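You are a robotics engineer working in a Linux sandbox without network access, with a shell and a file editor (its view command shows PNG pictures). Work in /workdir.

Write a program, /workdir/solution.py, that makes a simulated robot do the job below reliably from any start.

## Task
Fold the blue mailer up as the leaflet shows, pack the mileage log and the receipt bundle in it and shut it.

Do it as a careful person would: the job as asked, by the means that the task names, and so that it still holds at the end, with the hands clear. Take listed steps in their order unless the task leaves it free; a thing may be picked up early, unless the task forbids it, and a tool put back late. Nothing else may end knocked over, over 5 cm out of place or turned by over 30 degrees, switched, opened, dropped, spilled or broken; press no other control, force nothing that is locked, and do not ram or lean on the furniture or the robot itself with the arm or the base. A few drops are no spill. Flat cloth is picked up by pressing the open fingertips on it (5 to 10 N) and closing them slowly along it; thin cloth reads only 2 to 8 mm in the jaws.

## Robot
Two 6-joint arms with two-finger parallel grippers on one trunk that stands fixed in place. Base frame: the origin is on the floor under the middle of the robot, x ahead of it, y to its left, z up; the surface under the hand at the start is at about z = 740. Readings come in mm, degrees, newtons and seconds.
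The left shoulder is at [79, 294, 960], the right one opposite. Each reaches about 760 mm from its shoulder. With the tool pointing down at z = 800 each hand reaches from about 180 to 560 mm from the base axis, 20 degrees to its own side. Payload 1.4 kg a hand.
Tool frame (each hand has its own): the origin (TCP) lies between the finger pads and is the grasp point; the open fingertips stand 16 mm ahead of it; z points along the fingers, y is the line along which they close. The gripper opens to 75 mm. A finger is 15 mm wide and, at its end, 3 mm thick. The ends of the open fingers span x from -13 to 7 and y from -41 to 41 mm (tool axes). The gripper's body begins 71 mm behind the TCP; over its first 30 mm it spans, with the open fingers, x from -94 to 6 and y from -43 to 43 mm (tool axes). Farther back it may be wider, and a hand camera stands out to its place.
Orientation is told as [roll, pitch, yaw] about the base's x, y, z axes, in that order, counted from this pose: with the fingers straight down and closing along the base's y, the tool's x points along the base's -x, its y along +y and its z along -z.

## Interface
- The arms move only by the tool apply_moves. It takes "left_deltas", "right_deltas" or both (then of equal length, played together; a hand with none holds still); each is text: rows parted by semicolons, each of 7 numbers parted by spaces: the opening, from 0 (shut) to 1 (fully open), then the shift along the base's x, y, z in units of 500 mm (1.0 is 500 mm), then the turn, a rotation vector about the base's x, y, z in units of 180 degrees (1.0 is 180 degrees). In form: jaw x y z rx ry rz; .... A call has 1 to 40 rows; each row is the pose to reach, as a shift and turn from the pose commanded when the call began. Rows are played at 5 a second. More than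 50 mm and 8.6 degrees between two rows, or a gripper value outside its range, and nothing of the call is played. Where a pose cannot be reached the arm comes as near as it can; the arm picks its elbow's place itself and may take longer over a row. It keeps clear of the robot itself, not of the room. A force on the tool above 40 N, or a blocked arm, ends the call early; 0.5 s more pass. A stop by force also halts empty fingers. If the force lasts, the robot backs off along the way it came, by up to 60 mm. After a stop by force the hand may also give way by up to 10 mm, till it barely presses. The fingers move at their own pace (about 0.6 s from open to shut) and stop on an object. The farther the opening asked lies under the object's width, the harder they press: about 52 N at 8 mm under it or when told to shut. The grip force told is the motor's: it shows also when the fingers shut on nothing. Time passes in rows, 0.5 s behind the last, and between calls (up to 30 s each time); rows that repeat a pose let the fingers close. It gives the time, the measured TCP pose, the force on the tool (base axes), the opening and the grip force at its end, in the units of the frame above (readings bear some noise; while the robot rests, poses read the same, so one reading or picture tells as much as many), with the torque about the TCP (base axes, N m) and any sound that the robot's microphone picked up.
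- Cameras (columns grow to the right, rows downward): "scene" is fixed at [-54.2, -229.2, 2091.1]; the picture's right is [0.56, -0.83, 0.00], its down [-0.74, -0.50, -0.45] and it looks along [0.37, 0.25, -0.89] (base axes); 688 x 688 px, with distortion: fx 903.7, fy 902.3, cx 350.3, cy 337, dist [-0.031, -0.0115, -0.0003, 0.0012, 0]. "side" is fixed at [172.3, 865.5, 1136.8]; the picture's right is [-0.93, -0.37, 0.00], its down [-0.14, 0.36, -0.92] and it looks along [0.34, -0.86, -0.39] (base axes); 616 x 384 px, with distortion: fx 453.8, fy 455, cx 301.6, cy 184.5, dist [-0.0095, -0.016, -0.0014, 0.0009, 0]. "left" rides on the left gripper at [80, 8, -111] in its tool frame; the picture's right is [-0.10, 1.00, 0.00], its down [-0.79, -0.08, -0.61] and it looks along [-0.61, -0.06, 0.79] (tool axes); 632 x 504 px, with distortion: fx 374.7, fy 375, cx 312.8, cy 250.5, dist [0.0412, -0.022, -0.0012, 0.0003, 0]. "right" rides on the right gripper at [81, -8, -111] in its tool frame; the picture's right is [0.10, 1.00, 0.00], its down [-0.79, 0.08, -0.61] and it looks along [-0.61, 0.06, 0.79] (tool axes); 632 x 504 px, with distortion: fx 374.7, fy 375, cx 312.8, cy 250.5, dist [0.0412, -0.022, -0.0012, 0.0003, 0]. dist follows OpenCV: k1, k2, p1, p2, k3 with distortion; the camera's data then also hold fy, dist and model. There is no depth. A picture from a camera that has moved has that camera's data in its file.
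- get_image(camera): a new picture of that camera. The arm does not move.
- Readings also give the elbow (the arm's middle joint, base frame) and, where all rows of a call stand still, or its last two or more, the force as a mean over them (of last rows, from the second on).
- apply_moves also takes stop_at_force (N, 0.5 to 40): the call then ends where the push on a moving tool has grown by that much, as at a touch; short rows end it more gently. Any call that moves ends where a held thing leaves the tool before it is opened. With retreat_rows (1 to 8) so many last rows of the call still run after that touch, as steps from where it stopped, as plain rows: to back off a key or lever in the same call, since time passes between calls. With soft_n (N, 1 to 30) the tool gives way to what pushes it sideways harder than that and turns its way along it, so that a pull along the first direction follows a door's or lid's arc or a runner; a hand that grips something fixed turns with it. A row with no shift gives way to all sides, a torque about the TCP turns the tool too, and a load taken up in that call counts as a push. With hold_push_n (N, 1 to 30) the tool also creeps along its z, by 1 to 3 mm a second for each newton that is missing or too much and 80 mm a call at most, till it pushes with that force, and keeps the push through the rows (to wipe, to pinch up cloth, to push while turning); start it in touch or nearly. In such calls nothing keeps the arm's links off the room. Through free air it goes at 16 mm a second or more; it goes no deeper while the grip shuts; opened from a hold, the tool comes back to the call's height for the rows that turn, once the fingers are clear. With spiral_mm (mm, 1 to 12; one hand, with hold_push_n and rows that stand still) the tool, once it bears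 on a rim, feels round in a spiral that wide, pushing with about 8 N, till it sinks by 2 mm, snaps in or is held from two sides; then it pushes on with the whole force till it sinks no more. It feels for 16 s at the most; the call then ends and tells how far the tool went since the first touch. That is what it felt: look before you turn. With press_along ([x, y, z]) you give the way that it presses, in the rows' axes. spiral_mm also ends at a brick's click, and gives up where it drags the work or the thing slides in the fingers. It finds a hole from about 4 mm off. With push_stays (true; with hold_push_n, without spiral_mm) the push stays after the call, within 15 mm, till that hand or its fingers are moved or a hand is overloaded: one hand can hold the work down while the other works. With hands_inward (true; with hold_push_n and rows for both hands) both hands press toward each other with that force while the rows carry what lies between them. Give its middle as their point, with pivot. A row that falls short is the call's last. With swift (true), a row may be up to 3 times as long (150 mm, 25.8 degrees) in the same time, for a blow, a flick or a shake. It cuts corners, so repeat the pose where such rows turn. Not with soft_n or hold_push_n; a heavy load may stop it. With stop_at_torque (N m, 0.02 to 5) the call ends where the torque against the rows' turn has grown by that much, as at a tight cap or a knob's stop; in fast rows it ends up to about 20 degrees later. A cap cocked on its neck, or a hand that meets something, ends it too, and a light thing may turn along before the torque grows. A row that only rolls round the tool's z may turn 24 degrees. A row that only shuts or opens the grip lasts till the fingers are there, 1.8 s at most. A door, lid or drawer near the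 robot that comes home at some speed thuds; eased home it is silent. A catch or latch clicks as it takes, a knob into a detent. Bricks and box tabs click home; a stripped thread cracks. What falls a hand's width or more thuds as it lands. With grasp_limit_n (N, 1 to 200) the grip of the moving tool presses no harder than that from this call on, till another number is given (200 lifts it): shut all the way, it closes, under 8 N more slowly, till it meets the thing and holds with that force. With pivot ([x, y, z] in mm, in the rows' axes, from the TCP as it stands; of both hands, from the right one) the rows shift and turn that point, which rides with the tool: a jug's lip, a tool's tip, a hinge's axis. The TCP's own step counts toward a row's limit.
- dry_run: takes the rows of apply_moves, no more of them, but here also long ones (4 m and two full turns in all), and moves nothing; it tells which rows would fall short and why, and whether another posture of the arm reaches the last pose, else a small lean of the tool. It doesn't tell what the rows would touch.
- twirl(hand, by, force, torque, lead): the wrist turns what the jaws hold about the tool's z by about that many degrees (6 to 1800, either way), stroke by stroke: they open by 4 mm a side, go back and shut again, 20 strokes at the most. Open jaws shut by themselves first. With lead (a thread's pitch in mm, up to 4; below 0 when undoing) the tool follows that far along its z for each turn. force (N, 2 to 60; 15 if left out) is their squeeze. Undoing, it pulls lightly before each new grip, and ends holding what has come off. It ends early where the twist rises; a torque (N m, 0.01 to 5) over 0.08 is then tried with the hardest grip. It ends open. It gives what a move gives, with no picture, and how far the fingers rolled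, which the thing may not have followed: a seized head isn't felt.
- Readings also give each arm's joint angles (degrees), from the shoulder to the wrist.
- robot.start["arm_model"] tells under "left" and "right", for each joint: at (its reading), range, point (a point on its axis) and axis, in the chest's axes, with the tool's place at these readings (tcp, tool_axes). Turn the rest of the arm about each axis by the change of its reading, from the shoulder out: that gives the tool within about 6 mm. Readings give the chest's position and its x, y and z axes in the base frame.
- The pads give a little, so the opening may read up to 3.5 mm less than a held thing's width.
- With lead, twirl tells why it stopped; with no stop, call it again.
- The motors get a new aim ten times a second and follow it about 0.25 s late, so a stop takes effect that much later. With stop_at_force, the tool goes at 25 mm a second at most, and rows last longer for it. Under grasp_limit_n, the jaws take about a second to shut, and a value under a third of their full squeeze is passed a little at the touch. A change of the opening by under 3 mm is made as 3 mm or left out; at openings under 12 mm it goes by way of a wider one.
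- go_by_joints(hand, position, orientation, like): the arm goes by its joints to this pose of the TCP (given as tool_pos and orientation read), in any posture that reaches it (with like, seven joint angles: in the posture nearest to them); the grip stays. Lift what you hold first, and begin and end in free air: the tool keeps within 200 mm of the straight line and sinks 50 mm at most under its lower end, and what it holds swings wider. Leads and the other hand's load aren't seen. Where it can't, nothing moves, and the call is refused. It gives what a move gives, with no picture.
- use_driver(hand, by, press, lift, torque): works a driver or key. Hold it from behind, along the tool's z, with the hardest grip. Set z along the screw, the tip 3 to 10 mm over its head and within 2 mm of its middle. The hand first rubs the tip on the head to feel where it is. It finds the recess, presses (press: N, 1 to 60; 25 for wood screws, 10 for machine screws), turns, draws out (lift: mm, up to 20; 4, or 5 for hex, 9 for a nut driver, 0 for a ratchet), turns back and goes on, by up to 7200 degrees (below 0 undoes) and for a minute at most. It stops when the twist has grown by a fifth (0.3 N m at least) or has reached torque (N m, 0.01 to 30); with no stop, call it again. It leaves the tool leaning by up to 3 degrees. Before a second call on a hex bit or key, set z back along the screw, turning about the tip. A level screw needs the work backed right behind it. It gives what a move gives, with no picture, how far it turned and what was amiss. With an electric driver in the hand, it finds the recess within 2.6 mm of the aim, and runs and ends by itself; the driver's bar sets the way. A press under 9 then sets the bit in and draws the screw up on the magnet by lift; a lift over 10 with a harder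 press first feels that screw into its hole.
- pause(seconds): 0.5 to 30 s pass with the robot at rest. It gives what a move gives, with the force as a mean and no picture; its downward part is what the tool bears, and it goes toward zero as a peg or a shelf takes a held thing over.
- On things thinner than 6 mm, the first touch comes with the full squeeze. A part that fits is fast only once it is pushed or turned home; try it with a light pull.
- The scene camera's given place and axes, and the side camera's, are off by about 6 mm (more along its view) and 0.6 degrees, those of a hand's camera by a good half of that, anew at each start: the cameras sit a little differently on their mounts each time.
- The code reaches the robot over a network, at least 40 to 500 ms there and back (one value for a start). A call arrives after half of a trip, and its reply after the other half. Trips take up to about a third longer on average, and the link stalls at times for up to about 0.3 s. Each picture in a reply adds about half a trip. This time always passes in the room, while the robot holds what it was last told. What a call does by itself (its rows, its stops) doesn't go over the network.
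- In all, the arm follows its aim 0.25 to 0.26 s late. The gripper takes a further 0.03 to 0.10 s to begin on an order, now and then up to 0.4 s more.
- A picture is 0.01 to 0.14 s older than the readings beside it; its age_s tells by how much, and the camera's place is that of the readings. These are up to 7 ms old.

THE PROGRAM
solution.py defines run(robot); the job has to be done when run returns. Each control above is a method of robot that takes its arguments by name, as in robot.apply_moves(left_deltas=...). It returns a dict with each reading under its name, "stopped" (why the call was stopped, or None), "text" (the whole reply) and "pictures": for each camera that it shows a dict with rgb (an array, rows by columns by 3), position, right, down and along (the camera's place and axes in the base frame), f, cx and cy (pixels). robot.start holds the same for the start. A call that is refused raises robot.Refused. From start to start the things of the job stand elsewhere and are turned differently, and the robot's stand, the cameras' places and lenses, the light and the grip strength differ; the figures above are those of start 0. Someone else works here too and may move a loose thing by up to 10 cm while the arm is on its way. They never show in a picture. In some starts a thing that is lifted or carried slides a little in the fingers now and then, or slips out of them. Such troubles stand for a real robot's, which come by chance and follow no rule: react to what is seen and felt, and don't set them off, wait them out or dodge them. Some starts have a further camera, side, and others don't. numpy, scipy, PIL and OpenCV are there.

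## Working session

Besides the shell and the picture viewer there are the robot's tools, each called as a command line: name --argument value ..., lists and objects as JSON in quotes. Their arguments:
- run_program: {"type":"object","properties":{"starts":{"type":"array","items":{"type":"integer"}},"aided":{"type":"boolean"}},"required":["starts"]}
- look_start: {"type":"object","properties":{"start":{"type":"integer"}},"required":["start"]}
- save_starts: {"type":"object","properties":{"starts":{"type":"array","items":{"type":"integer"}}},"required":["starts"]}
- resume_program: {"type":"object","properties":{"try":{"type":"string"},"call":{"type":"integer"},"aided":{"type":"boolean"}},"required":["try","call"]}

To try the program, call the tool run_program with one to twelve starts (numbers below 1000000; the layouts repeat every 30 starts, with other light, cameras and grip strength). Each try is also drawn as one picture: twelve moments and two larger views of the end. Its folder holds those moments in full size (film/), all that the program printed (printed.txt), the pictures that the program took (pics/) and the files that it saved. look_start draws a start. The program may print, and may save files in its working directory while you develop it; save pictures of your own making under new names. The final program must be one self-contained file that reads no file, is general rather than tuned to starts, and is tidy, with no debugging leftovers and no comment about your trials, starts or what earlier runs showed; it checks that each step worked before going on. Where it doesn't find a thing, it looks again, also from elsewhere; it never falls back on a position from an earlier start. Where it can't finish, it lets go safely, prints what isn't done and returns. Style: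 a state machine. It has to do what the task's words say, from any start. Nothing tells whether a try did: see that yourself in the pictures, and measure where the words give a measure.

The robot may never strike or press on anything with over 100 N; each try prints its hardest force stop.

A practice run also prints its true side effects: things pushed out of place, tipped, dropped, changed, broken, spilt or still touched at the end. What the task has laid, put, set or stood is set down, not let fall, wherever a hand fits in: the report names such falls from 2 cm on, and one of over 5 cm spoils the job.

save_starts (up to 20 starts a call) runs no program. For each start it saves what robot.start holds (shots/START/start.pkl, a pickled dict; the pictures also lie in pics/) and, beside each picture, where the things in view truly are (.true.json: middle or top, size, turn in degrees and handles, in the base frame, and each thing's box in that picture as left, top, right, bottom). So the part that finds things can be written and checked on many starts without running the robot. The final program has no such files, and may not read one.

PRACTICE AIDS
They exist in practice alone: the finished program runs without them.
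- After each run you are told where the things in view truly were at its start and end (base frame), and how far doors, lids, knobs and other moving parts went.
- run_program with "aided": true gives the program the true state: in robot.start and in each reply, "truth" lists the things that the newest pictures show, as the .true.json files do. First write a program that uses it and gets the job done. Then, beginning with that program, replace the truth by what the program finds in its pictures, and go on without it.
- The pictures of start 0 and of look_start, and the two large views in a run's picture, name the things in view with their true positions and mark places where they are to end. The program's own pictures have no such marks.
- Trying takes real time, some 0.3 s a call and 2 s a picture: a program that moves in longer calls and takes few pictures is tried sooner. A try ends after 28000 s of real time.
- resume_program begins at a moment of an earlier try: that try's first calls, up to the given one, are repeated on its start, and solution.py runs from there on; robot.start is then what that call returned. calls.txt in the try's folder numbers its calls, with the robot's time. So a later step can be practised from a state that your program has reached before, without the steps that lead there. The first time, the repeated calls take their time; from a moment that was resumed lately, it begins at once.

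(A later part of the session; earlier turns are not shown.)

```bash
cd /workdir; ls; wc -l src/*.py dev/*.py; cat src/a_geom.py src/b_mailer.py
```

```text
dev
lg
pics
runs
shots
solution.py
src
start0
   141 src/a_geom.py
   146 src/b_mailer.py
   289 src/c_vision.py
   229 src/d_rig.py
    90 src/e_steps.py
    17 dev/avg.py
    13 dev/body.py
    36 dev/calfit.py
    40 dev/calfit2.py
    78 dev/clear.py
   895 dev/core.py
    54 dev/dv.py
    18 dev/exp.py
    36 dev/fake.py
    11 dev/fitk.py
    16 dev/lagfit.py
    24 dev/lagfit2.py
    13 dev/lagfit3.py
   131 dev/lib.py
     3 dev/mk.py
     9 dev/opt.py
    28 dev/p1.py
    37 dev/p2.py
    18 dev/rect.py
    25 dev/sheet.py
    21 dev/t1.py
     9 dev/t2.py
    17 dev/t3.py
    16 dev/tips.py
    12 dev/top.py
    66 dev/vis0.py
  2538 total
import functools
import itertools
import math
from collections import namedtuple

import cv2
import numpy as np
from numpy.linalg import inv, norm
from scipy.spatial import ConvexHull
from scipy.spatial.distance import cdist

TABLE = 740.0
HANDS = ('left', 'right')
OTHER = {'left': 'right', 'right': 'left'}
SIDE = {'left': 1, 'right': -1}
EX, EY, EZ = np.eye(3)


class Trouble(Exception):
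    """A step did not work out."""


# ---------------------------------------------------------------- geometry (mm, degrees)

def sin(a):
    return math.sin(math.radians(a))


def cos(a):
    return math.cos(math.radians(a))


def unit(v):
    v = np.asarray(v, float)
    return v / norm(v, axis=-1, keepdims=True)


def rot(vector):
    return cv2.Rodrigues(np.radians(np.asarray(vector, float)))[0]


def rotvec(R):
    return np.degrees(cv2.Rodrigues(np.ascontiguousarray(R[:3, :3]))[0].ravel())


def frame(R=None, p=None):
    M = np.eye(4)
    if R is not None:
        M[:3, :3] = R
    if p is not None:
        M[:3, 3] = p
    return M


def about(point, vector):
    R = rot(vector)
    return frame(R, point - R @ point)


def put(M, points):
    return np.asarray(points, float) @ M[:3, :3].T + M[:3, 3]


def between(A, B, s):
    return frame(rot(s * rotvec(B[:3, :3] @ A[:3, :3].T)) @ A[:3, :3], A[:3, 3] + s * (B[:3, 3] - A[:3, 3]))


def apart(A, B):
    return norm(A[:3, 3] - B[:3, 3]), norm(rotvec(A[:3, :3] @ B[:3, :3].T))


def heading(v):
    return math.degrees(math.atan2(v[1], v[0]))


def flat(x, y, yaw, z=TABLE):
    return frame(rot(EZ * yaw), [x, y, z])


def squared_up(R):
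    u, _, vt = np.linalg.svd(R)
    return u @ vt


DOWN = np.diag([-1.0, 1.0, -1.0])


def from_rpy(rpy):
    return rot(EZ * rpy[2]) @ rot(EY * rpy[1]) @ rot(EX * rpy[0]) @ DOWN


# ---------------------------------------------------------------- arm

JOINTS = [0, 1, 3, 4, 5, 6]
SERVO_STIFFNESS = np.array([80, 80, 80, 10, 10, 10.0])  # N m per radian
TIP = np.array([1.0, 0.0, 16.0])


class Arm:
    """Kinematics of one arm as its motors read it."""

    def __init__(self, model, chest):
        self.at = np.array(model['at'], float)[JOINTS]
        self.limits = np.array(model['range'], float)[JOINTS]
        self.points = np.array(model['point'], float)[JOINTS] + chest
        self.axes = unit(np.array(model['axis'], float)[JOINTS])
        self.tool = frame(squared_up(np.array(model['tool_axes'], float).T), np.array(model['tcp']) + chest)

    def chain(self, q):
        """Tool pose, and a point on and the direction of each joint's axis."""
        M, points, axes = np.eye(4), [], []
        for point, axis, turn in zip(self.points, self.axes, q - self.at):
            points.append(put(M, point))
            axes.append(M[:3, :3] @ axis)
            M = M @ about(point, axis * turn)
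        return M @ self.tool, np.array(points), np.array(axes)

    def forward(self, q):
        return self.chain(q)[0]

    def solve(self, pose, q):
        """Joint angles near q for a pose, and what is left of the error."""
        for _ in range(40):
            M, points, axes = self.chain(q)
            error = np.r_[pose[:3, 3] - M[:3, 3], 200 * np.radians(rotvec(pose[:3, :3] @ M[:3, :3].T))]
            if np.abs(error).max() < 0.03:
                break
            J = np.vstack([np.cross(axes, M[:3, 3] - points).T, 200 * axes.T])
            step = np.degrees(np.linalg.solve(J.T @ J + 25 * np.eye(6), J.T @ error))
            q = np.clip(q + step * min(1, 25 / np.abs(step).max()), *self.limits.T)
        return q, norm(error)

    def spare(self, q):
        """Degrees left to the nearest joint limit."""
        return np.minimum(q - self.limits[:, 0], self.limits[:, 1] - q).min()

    def give(self, q, force, at):
        """How far the soft joints give way while the tool's point `at` pushes with a force."""
        M, points, axes = self.chain(q)
        return np.degrees(np.cross(axes, put(M, at) - points) @ force / 1000 / SERVO_STIFFNESS)


# ---------------------------------------------------------------- mailer
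# Its frame: origin under the middle of the base, x toward the lid, y to the left, z up.

CARD = 3.0
WALL_X, WALL_H = 46.5, 55.0
EAR_Y, OUTER_Y, TOP_Y, INNER_Y, STRIP_END = 79.9, 83.3, 138.3, 145.2, 198.0
LID_X, TUCK_X, WING_Y = 101.5, 191.0, 72.0

# hinge: a point of the crease; out: the way the panel runs from it; cuts: its cut edges, counterclockwise.
Panel = namedtuple('Panel', 'parent hinge out outline cuts')


def both_sides(half):
    return [(x, -y) for x, y in half[::-1] if y] + half


def build_panels():
    panels = {}

    def add(name, parent, hinge, out, cuts, sx=1, sy=1):
        cuts = [np.array(cut, float)[::sx * sy] * [sx, sy] for cut in cuts[::sx * sy]]
        panels[name] = Panel(parent, np.array([hinge[0] * sx, hinge[1] * sy, CARD / 2]),
                             np.array([out[0] * sx, out[1] * sy, 0.0]), np.vstack(cuts), cuts)

    def corners(*points):
        return [[p] for p in points]

    add('base', None, (0, 0), (1, 0),
        corners((WALL_X, -OUTER_Y), (WALL_X, OUTER_Y), (-WALL_X, OUTER_Y), (-WALL_X, -OUTER_Y)))
    rim = both_sides([(90.7, 0), (91.5, 4.2), (93.8, 7.8), (97.3, 10.1), (101.5, 11), (101.5, EAR_Y)])
    add('front wall', 'base', (WALL_X, 0), (1, 0), [[(WALL_X, -EAR_Y)], rim, [(WALL_X, EAR_Y)]], sx=-1)
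    add('back wall', 'base', (WALL_X, 0), (1, 0),
        corners((WALL_X, -EAR_Y), (LID_X, -EAR_Y), (LID_X, EAR_Y), (WALL_X, EAR_Y)))
    add('lid', 'back wall', (LID_X, 0), (1, 0),
        corners((LID_X, -WING_Y), (TUCK_X, -WING_Y), (TUCK_X, WING_Y), (LID_X, WING_Y)))
    add('tuck flap', 'lid', (TUCK_X, 0), (1, 0),
        [both_sides([(241, 43), (238.7, 53), (233.5, 60.5), (226, 65.4), (217, 67), (TUCK_X, 67)])])
    ear = [(99.3, EAR_Y), (98.6, 97), (84, 122), (54, 122), (50, 118), (50, EAR_Y)]
    wing = [(185.3, WING_Y), (170, 117.5), (143, 117.5), (135, 112.5), (128, 107.5), (121, 101.8), (115.5, 96.3),
            (111, 90.5), (107.8, 85.5), (105.6, 79), (104.8, WING_Y)]
    for hand, s in SIDE.items():
        add(hand + ' front ear', 'front wall', (0, EAR_Y), (0, 1), [ear], sx=-1, sy=s)
        add(hand + ' back ear', 'back wall', (0, EAR_Y), (0, 1), [ear], sy=s)
        add(hand + ' lid wing', 'lid', (0, WING_Y), (0, 1), [wing], sy=s)
        add(hand + ' outer wall', 'base', (0, OUTER_Y), (0, 1),
            [[(48, OUTER_Y), (48, TOP_Y)], [(-48, TOP_Y), (-48, OUTER_Y)]], sy=s)
        add(hand + ' wall top', hand + ' outer wall', (0, TOP_Y), (0, 1),
            [[(44, TOP_Y), (44, INNER_Y)], [(-44, INNER_Y), (-44, TOP_Y)]], sy=s)
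        add(hand + ' inner wall', hand + ' wall top', (0, INNER_Y), (0, 1),
            [[(44, INNER_Y), (41, STRIP_END), (11, STRIP_END)], [(-11, STRIP_END), (-41, STRIP_END), (-44, INNER_Y)]],
            sy=s)
    return panels


PANELS = build_panels()
NAMES = list(PANELS)
CREASES = NAMES[1:]


def lineage(name):
    return [] if name == 'base' else lineage(PANELS[name].parent) + [name]


def unfolded(angles):
    """Each panel's pose in the mailer's frame, given the fold angles by name."""
    poses = {'base': np.eye(4)}
    for name in CREASES:
        panel = PANELS[name]
        poses[name] = poses[panel.parent] @ about(panel.hinge, np.cross(panel.out, EZ) * angles.get(name, 0))
    return poses


def edge_samples(spacing=4.0):
    """Points along all cut edges of the flat blank: panel number, place, outward direction."""
    which, places, outward = [], [], []
    slots = [np.array([(-11, s * 76.3 - 2.5), (-11, s * 76.3 + 2.5), (11, s * 76.3 + 2.5), (11, s * 76.3 - 2.5),
                       (-11, s * 76.3 - 2.5)]) for s in (1, -1)]
    for k, name in enumerate(NAMES):
        for cut in slots if name == 'base' else PANELS[name].cuts:
            for a, b in zip(cut, cut[1:]):
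                n = max(1, int(norm(b - a) / spacing))
                for i in range(n):
                    which.append(k)
                    places.append([*(a + (b - a) * (i + 0.5) / n), CARD / 2])
                    outward.append(np.cross([*unit(b - a), 0], EZ))
    return np.array(which), np.array(places), np.array(outward)


def panel_map():
    """The flat blank at two pixels a millimetre, each pixel holding its panel's number (255 outside)."""
    image = np.full((1000, 1000), 255, np.uint8)
    for k, name in enumerate(NAMES):
        cv2.fillPoly(image, [np.round((PANELS[name].outline + 250) * 2).astype(np.int32)], k)
    return image


EDGE_PANEL, EDGE_PLACE, EDGE_OUT = edge_samples()
PANEL_MAP = panel_map()
CARRIED = np.array([[crease in lineage(name) for crease in CREASES] for name in NAMES], int)


def panel_at(points):
    index = np.clip(np.round((points[..., :2] + 250) * 2), 0, 999).astype(int)
    return PANEL_MAP[index[..., 1], index[..., 0]]


def first_hit(poses, eye, targets):
    """For rays from the eye: the share of the way to each target at which they meet a panel, and which."""
    share, which = np.full(len(targets), np.inf), np.full(len(targets), -1)
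    for k, name in enumerate(NAMES):
        back = inv(poses[name])
        start, way = put(back, eye), (targets - eye) @ back[:3, :3].T
        s = (CARD / 2 - start[2]) / np.where(np.abs(way[:, 2]) < 1e-6, 1e-6, way[:, 2])
        hit = (s > 0) & (s < share) & (panel_at(start + way * s[:, None]) == k)
        share[hit], which[hit] = s[hit], k
    return share, which



def face_samples(step=10):
    places = np.mgrid[-100:241:step, -195:196:step].reshape(2, -1).T.astype(float)
    places = places[panel_at(places) != 255]
    return np.r_[panel_at(places), EDGE_PANEL[::2]], np.vstack([np.c_[places, [CARD / 2] * len(places)], EDGE_PLACE[::2]])


FACE_PANEL, FACE_PLACE = face_samples()


def card_points(angles):
    """Points all over the card, in the mailer's frame."""
    poses = np.array(list(unfolded(angles).values()))[FACE_PANEL]
    return np.einsum('nij,nj->ni', poses[:, :3, :3], FACE_PLACE) + poses[:, :3, 3]


def fold_axes(name, angle):
    """At a fold angle: the way the panel runs from its crease and the way it folds, in its parent's frame."""
    out = PANELS[name].out
    return out * cos(angle) + EZ * sin(angle), EZ * cos(angle) - out * sin(angle)


def crease_moment(name, angle):
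    """N mm that it takes to fold a crease this far."""
    length = {'wall': 160 if 'outer' not in name and 'inner' not in name else 92, 'lid': 144, 'flap': 134, 'ear': 49,
              'wing': 80, 'top': 88}[name.split()[-1]]
    return 0.034 * length * max(0, min(angle, 9 + 0.4 * angle))
```

```bash
cd /workdir; cat src/d_rig.py src/e_steps.py
```

```text
# ---------------------------------------------------------------- the robot

FULL_WIDTH = 75.0
# pose: where the tool truly is to be; width: the opening in mm; loads: pairs of a force that it exerts and where.
Way = namedtuple('Way', 'pose width loads', defaults=(None, ()))


def aim(place, z, x=None, y=None, at=TIP):
    """Tool pose with its point `at` on a place, pointing along z, its x or y as near as can be to the one given."""
    z = unit(z)
    y = unit(np.cross(z, x if y is None else np.cross(y, z)))
    R = np.array([np.cross(y, z), y, z]).T
    return frame(R, np.asarray(place, float) - R @ at)


def lean(tilt, toward, camera):
    """A hand with the fingers down and its camera toward one heading, then tilted toward another."""
    upright = aim([0, 0, 0], -EZ, x=[cos(camera), sin(camera), 0])[:3, :3]
    return rot(tilt * np.array([-sin(toward), cos(toward), 0])) @ upright


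def pad(finger, width):
    """The end of one finger's pad in the tool's frame."""
    return TIP + [0, finger * width / 2, 0]


def shifted(way, by):
    return way._replace(pose=frame(p=by) @ way.pose, loads=())


def raised(way, height):
    return shifted(way, height * EZ)


def drawn_back(way, length):
    return shifted(way, -length * way.pose[:3, 2])


def pressing(way, force):
    return way._replace(loads=[(np.asarray(force, float), TIP)])


def grid(*ranges, step=20):
    axes = [np.linspace(a, b, 1 + math.ceil((b - a) / step)) for a, b in ranges]
    return np.stack(np.meshgrid(*axes), -1).reshape(-1, len(ranges))


TRUNK = np.vstack([grid((160, 160), (-440, 440), (790, 850)), grid((60, 160), (-440, 440), (850, 850))])


@functools.cache
def hand_planes(width):
    return [np.unique(ConvexHull(hull).equations.round(4), axis=0) for hull in hand_hulls(width)]


@functools.cache
def hand_points(width):
    return np.vstack([a + (b - a) * s for hull in hand_hulls(width) for a in hull for b in hull
                      for s in (0, 0.25, 0.5)]).round()[::2]


def hand_gap(pose, width, points):
    """How far a hand stays from a cloud of points."""
    local = put(inv(pose), points)
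    local = local[np.abs(local - [0, 0, -90]).max(1) < 190]
    return min((local @ planes[:, :3].T + planes[:, 3]).max(1).min(initial=90) for planes in hand_planes(round(width)))


class Rig:
    """Moves the hands to true poses and keeps the belief up to date."""

    def __init__(self, robot):
        self.robot, self.reading = robot, robot.start
        chest = np.array(robot.start['chest position'], float).round()
        self.arms = {hand: Arm(robot.start['arm_model'][hand], chest) for hand in HANDS}
        self.belief = Belief(self.arms)
        self.holder, self.held, self.room = None, None, np.zeros((0, 3))
        self.told = {hand: self.read_pose(hand) for hand in HANDS}
        self.told_joints = {hand: self.joints(hand) for hand in HANDS}
        self.told_width = {hand: min(FULL_WIDTH, self.width(hand)) for hand in HANDS}
        self.goal = {hand: Way(self.tool(hand), self.told_width[hand]) for hand in HANDS}

    def read_pose(self, hand):
        return frame(from_rpy(self.reading[hand + '_orientation']), self.reading[hand + '_tool_pos'])

    def joints(self, hand):
        return self.arms[hand].solve(self.read_pose(hand), np.array(self.reading[hand + '_joint angles'])[JOINTS])[0]

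    def width(self, hand):
        return self.reading[hand + '_width']

    def tool(self, hand):
        return self.belief.tool(hand, self.joints(hand))

    def order_for(self, hand, way, near):
        """The joint angles to command so that the soft arm comes to lie as the way asks."""
        q, error = self.belief.joints_for(hand, way.pose, near)
        if error > 2 or self.arms[hand].spare(q) < 1:
            raise Trouble(f'the {hand} hand cannot reach {way.pose[:3, 3].round()}')
        return q + sum(self.arms[hand].give(q, force, at) for force, at in way.loads)

    def move(self, step=12, turn=5, hold=0, grip=None, **paths):
        """Takes one hand or both through lists of ways, by at most `step` mm and `turn` degrees a row."""
        rows = {hand: [] for hand in paths}
        last = {hand: (self.told[hand], self.told_width[hand], self.told_joints[hand]) for hand in paths}
        for i in range(max(map(len, paths.values()))):
            ahead = {}
            for hand, ways in paths.items():
                way = ways[min(i, len(ways) - 1)]
                q = self.order_for(hand, way, last[hand][2])
                ahead[hand] = (self.arms[hand].forward(q), last[hand][1] if way.width is None else way.width, q)
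            gaps = np.array([apart(last[hand][0], ahead[hand][0]) for hand in paths]) / [step, turn]
            count = max(1, math.ceil(gaps.max() - 1e-6))
            for hand in paths:
                (A, a, qa), (B, b, qb) = last[hand], ahead[hand]
                rows[hand] += [(between(A, B, s), a + s * (b - a), qa + s * (qb - qa))
                               for s in np.arange(1, count + 1) / count]
            last = ahead
        for hand in paths:
            rows[hand] += rows[hand][-1:] * hold
            self.goal[hand] = paths[hand][-1]._replace(width=last[hand][1])
        for first in range(0, len(rows[hand]), 40):
            self.play({hand: rows[hand][first:first + 40] for hand in paths}, grip)

    def play(self, rows, grip):
        call = {} if grip is None else {'grasp_limit_n': grip}
        for hand, part in rows.items():
            told = self.told[hand]
            call[hand + '_deltas'] = ';'.join(
                ' '.join(f'{v:.6f}' for v in (min(1, max(0, width / FULL_WIDTH)), *(pose[:3, 3] - told[:3, 3]) / 500,
                                              *rotvec(pose[:3, :3] @ told[:3, :3].T) / 180))
                for pose, width, _ in part)
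        self.reading = self.robot.apply_moves(**call)
        for hand, part in rows.items():
            self.told[hand], self.told_width[hand], self.told_joints[hand] = part[-1]
        if self.holder:
            self.belief.put_root(self.tool(self.holder) @ self.held)
        if self.reading['stopped'] or 'out of reach' in self.reading['text']:
            for hand in rows:
                self.told[hand], self.told_joints[hand] = self.read_pose(hand), self.joints(hand)
                self.goal[hand] = Way(self.tool(hand), self.told_width[hand])
            raise Trouble(f'a move was cut short: {self.reading["stopped"] or "out of reach"}')

    def reaches(self, hand, way, spare=3):
        q, error = self.belief.joints_for(hand, way.pose, self.told_joints[hand])
        return error < 0.5 and self.arms[hand].spare(q) > spare and hand_gap(way.pose, way.width or 0, TRUNK) > 25

    def arm_points(self, hand, q):
        """Points along the forearm and the wrist."""
        joints = self.arms[hand].chain(q + self.belief.x[Belief.OFFSETS[hand]])[1]
        return np.vstack([np.linspace(joints[2], joints[3], 7), joints[4:]])

    def route_gap(self, hand, route, width, things):
        """The least room that hand and arm have on the way, leaving out where it begins and ends."""
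        other = OTHER[hand]
        beside = put(self.tool(other), hand_points(round(self.told_width[other])))
        other_arm, gaps = self.arm_points(other, self.told_joints[other]), []
        for q in route:
            pose, arm = self.belief.tool(hand, q), self.arm_points(hand, q)
            gaps.append(min(hand_gap(pose, width, things), hand_gap(pose, width, TRUNK) - 14,
                            hand_gap(pose, width, beside) - 14, hand_gap(pose, width, other_arm) - 55,
                            put(pose, hand_points(round(width)))[:, 2].min() - TABLE,
                            cdist(arm, things).min() - 45, cdist(arm, beside).min() - 55, cdist(arm, other_arm).min() - 100))
        return np.min(np.array(gaps) - np.minimum(0, np.minimum(gaps[0], gaps[-1]) - 16))

    def go(self, hand, way):
        """Takes an empty hand through the air to a way, round whatever is in between."""
        here = self.goal[hand]._replace(loads=())
        way = way._replace(width=here.width if way.width is None else way.width, loads=())
        things = np.vstack([put(self.belief.mailer(), card_points(self.belief.angles())), self.room])
        outward = [0, SIDE[hand], 0.6]
        detours = [lambda w: w, lambda w: drawn_back(w, 70), lambda w: raised(w, 90),
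                   lambda w: shifted(drawn_back(w, 40), np.multiply(outward, 100)), lambda w: raised(drawn_back(w, 70), 130)]
        pairs = sorted(itertools.product(range(len(detours)), repeat=2), key=sum)
        best = (-np.inf, None)
        for stops in ([[detours[a](here), detours[b](way)] for a, b in pairs]
                      + [[detours[a](here), self.parked(hand), detours[b](way)] for a, b in pairs]):
            route = [self.told_joints[hand]]
            try:
                for stop in stops + [way]:
                    q = self.order_for(hand, stop, route[-1])
                    route += list(np.linspace(route[-1], q, 1 + math.ceil(np.abs(q - route[-1]).max() / 5 - 0.01))[1:])
            except Trouble:
                continue
            gap = self.route_gap(hand, route, max(here.width, way.width), things)
            if gap > best[0]:
                best = (gap, route)
            if gap > 14:
                break
        if best[0] < 0:
            raise Trouble(f'the {hand} hand finds no clear way to {way.pose[:3, 3].round()}')
        self.move(step=40, turn=8, **{hand: [Way(self.belief.tool(hand, q), way.width) for q in best[1][1:]] + [way]})

    def parked(self, hand):
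        return Way(frame(lean(0, 0, 180 + SIDE[hand] * 30), [270, SIDE[hand] * 430, 950]))

    def park(self, *hands):
        for hand in hands:
            self.go(hand, self.parked(hand))

    def at(self, place, R, width=None, point=TIP):
        """A way given in the mailer's frame."""
        return Way(self.belief.mailer() @ frame(R, np.asarray(place, float) - R @ point), width)

    def carry(self, *poses, **pace):
        """Takes the held mailer through poses."""
        self.move(**pace, **{self.holder: [Way(pose @ inv(self.held)) for pose in poses]})

    def look(self, camera, reach=25):
        seen = self.belief.see_mailer(self.picture(camera), reach)
        self.carry_with(self.holder)
        return seen

    def carry_with(self, hand, panel=None):
        self.belief.hang_from(panel or self.belief.root)
        self.holder, self.held = hand, inv(self.tool(hand)) @ self.belief.root_pose() if hand else None

    def picture(self, camera):
        picture = Picture(camera, self.robot.get_image(camera=camera)['pictures'][camera])
        if camera in HANDS:
            picture.mount = inv(self.read_pose(camera)) @ picture.pose
            picture.joints, picture.width = self.joints(camera), self.width(camera)
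        back = inv(self.belief.camera(picture))
        for hand in HANDS:
            hulls = hand_hulls(self.width(hand))[:3 if hand == camera else None]
            picture.hide([put(back @ self.tool(hand), hull) for hull in hulls], 15 if camera in HANDS else 7)
        return picture



# ---------------------------------------------------------------- the job

SLOT_Y = 76.3
DEEP = -26.0  # how far onto the base the fingertips reach from the front wall's edge


HANDOVER = frame(rot(EZ * 55) @ rot(EY * 10), [345, 115, 950])


def aloft(angle):
    """Where the mailer is held while its back wall is at this angle: from upright like a door to level."""
    return frame(rot(EZ * 82) @ rot(EX * (85 - angle / 2)), [350, 65, 1065])


class Job(Rig):
    def find_mailer(self):
        self.move(step=40, turn=8, **{hand: [self.parked(hand)._replace(width=FULL_WIDTH)] for hand in HANDS})
        picture = self.picture('scene')
        pose, fit = find_blank(picture, self.belief.camera(picture), (100, 600), (-300, 500), np.arange(-60, 61, 3))
        self.belief.lay_mailer(10, 3, pose)
        self.belief.see_mailer(picture, 8)

    def calibrate(self):
        for hand, s in SIDE.items():
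            for place, z, x in (((10, s * 20, 170), (0, -s * 0.15, -1), (-0.3, s, 0)),
                                ((30, s * 70, 110), (0.1, -s * 0.1, -1), (-1, s * 0.3, 0)),
                                ((-10, s * 30, 90), (0, -s * 0.5, -1), (0, s, 0))):
                views = [Way(self.belief.mailer() @ aim(place, np.add(z, [0.4 * k, -s * k, 0]), x=x))
                         for k in (0, 0.2, 0.4, 0.6)]
                self.go(hand, next((view for view in views if self.reaches(hand, view)), views[-1]))
                picture = self.picture(hand)
                self.belief.see_fingertips(picture)
                self.belief.see_mailer(picture, 45)
            self.park(hand)

    def tip_on_mailer(self, hand):
        return put(inv(self.belief.mailer()) @ self.tool(hand), TIP)

    def take_by_slot(self):
        """Puts the left fingertips into a tab's slot and spreads them."""
        R = lean(0, 0, 180)
        s = next(s for s in (1, -1) if self.reaches('left', self.at([0, s * SLOT_Y, 0], R, 0)))
        self.go('left', self.at([0, s * SLOT_Y, 28], R, 0))
        self.belief.lay_mailer(2, 1)
        self.look('left')

        def tap(y):
            way = self.at([0, s * y, CARD], R, 0)
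            self.move(step=6, hold=1, left=[raised(way, 7), way, pressing(way, -5 * EZ)])
            return self.tip_on_mailer('left')

        level = tap(68)[2]
        for y in (0, 2, -2, 4, -4, 1, -1, 3):
            if tap(77.3 + y)[2] < level - 1.6:
                break
        else:
            raise Trouble('the fingertips do not find the slot')
        self.move(hold=3, left=[self.goal['left']._replace(width=12)])
        self.carry_with('left')

    def lift_blank(self):
        start = self.belief.mailer()
        back = frame(p=[340 - start[0, 3], 0, 0]) @ start
        self.carry(frame(p=25 * EZ) @ start, step=8)
        self.carry(frame(p=60 * EZ) @ start, frame(p=200 * EZ) @ back, HANDOVER, step=15, turn=4)

    def pinch_base(self):
        self.belief.loosen(Belief.PLACE, [2, 2, 2, 2, 2, 1])
        self.look('left')
        R = aim([0, 0, 0], EX, x=-EY)[:3, :3]
        self.go('right', self.at([-125, 0, 1.5], R, 50))
        self.move(right=[self.at([-50, 0, 1.5], R, 24), self.at([DEEP, 0, 1.5], R, 24)], step=8, hold=1)
        self.move(right=[self.goal['right']._replace(width=0)], hold=4)
        self.carry_with('right')

    def under_back_wall(self, angle, gap=0, fix=(0, 0, 0)):
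        along, inward = fold_axes('back wall', angle)
        slant, off = 20 + angle / 10, 62 - angle / 10
        back = (EY * cos(slant) - along * sin(slant)) * cos(off) - inward * sin(off)
        pose, tip = aloft(angle), [WALL_X, 45, CARD / 2] + 53 * along - (2 + gap) * inward
        push = pose[:3, :3] @ inward * crease_moment('back wall', angle) / 53 * (gap == 0)
        camera = rot(EY * -(26 + 0.4 * angle)) @ -EX
        return (pressing(Way(pose @ aim(tip + fix, -back, x=camera), 0), push),
                Way(pose @ inv(self.held), None, [(-push, put(self.held, tip))]))

    def turn_back_wall(self, angles, gap=0, fix=(0, 0, 0)):
        left, right = zip(*[self.under_back_wall(angle, gap, fix) for angle in angles])
        self.move(left=left, right=right, step=12, turn=6)
```

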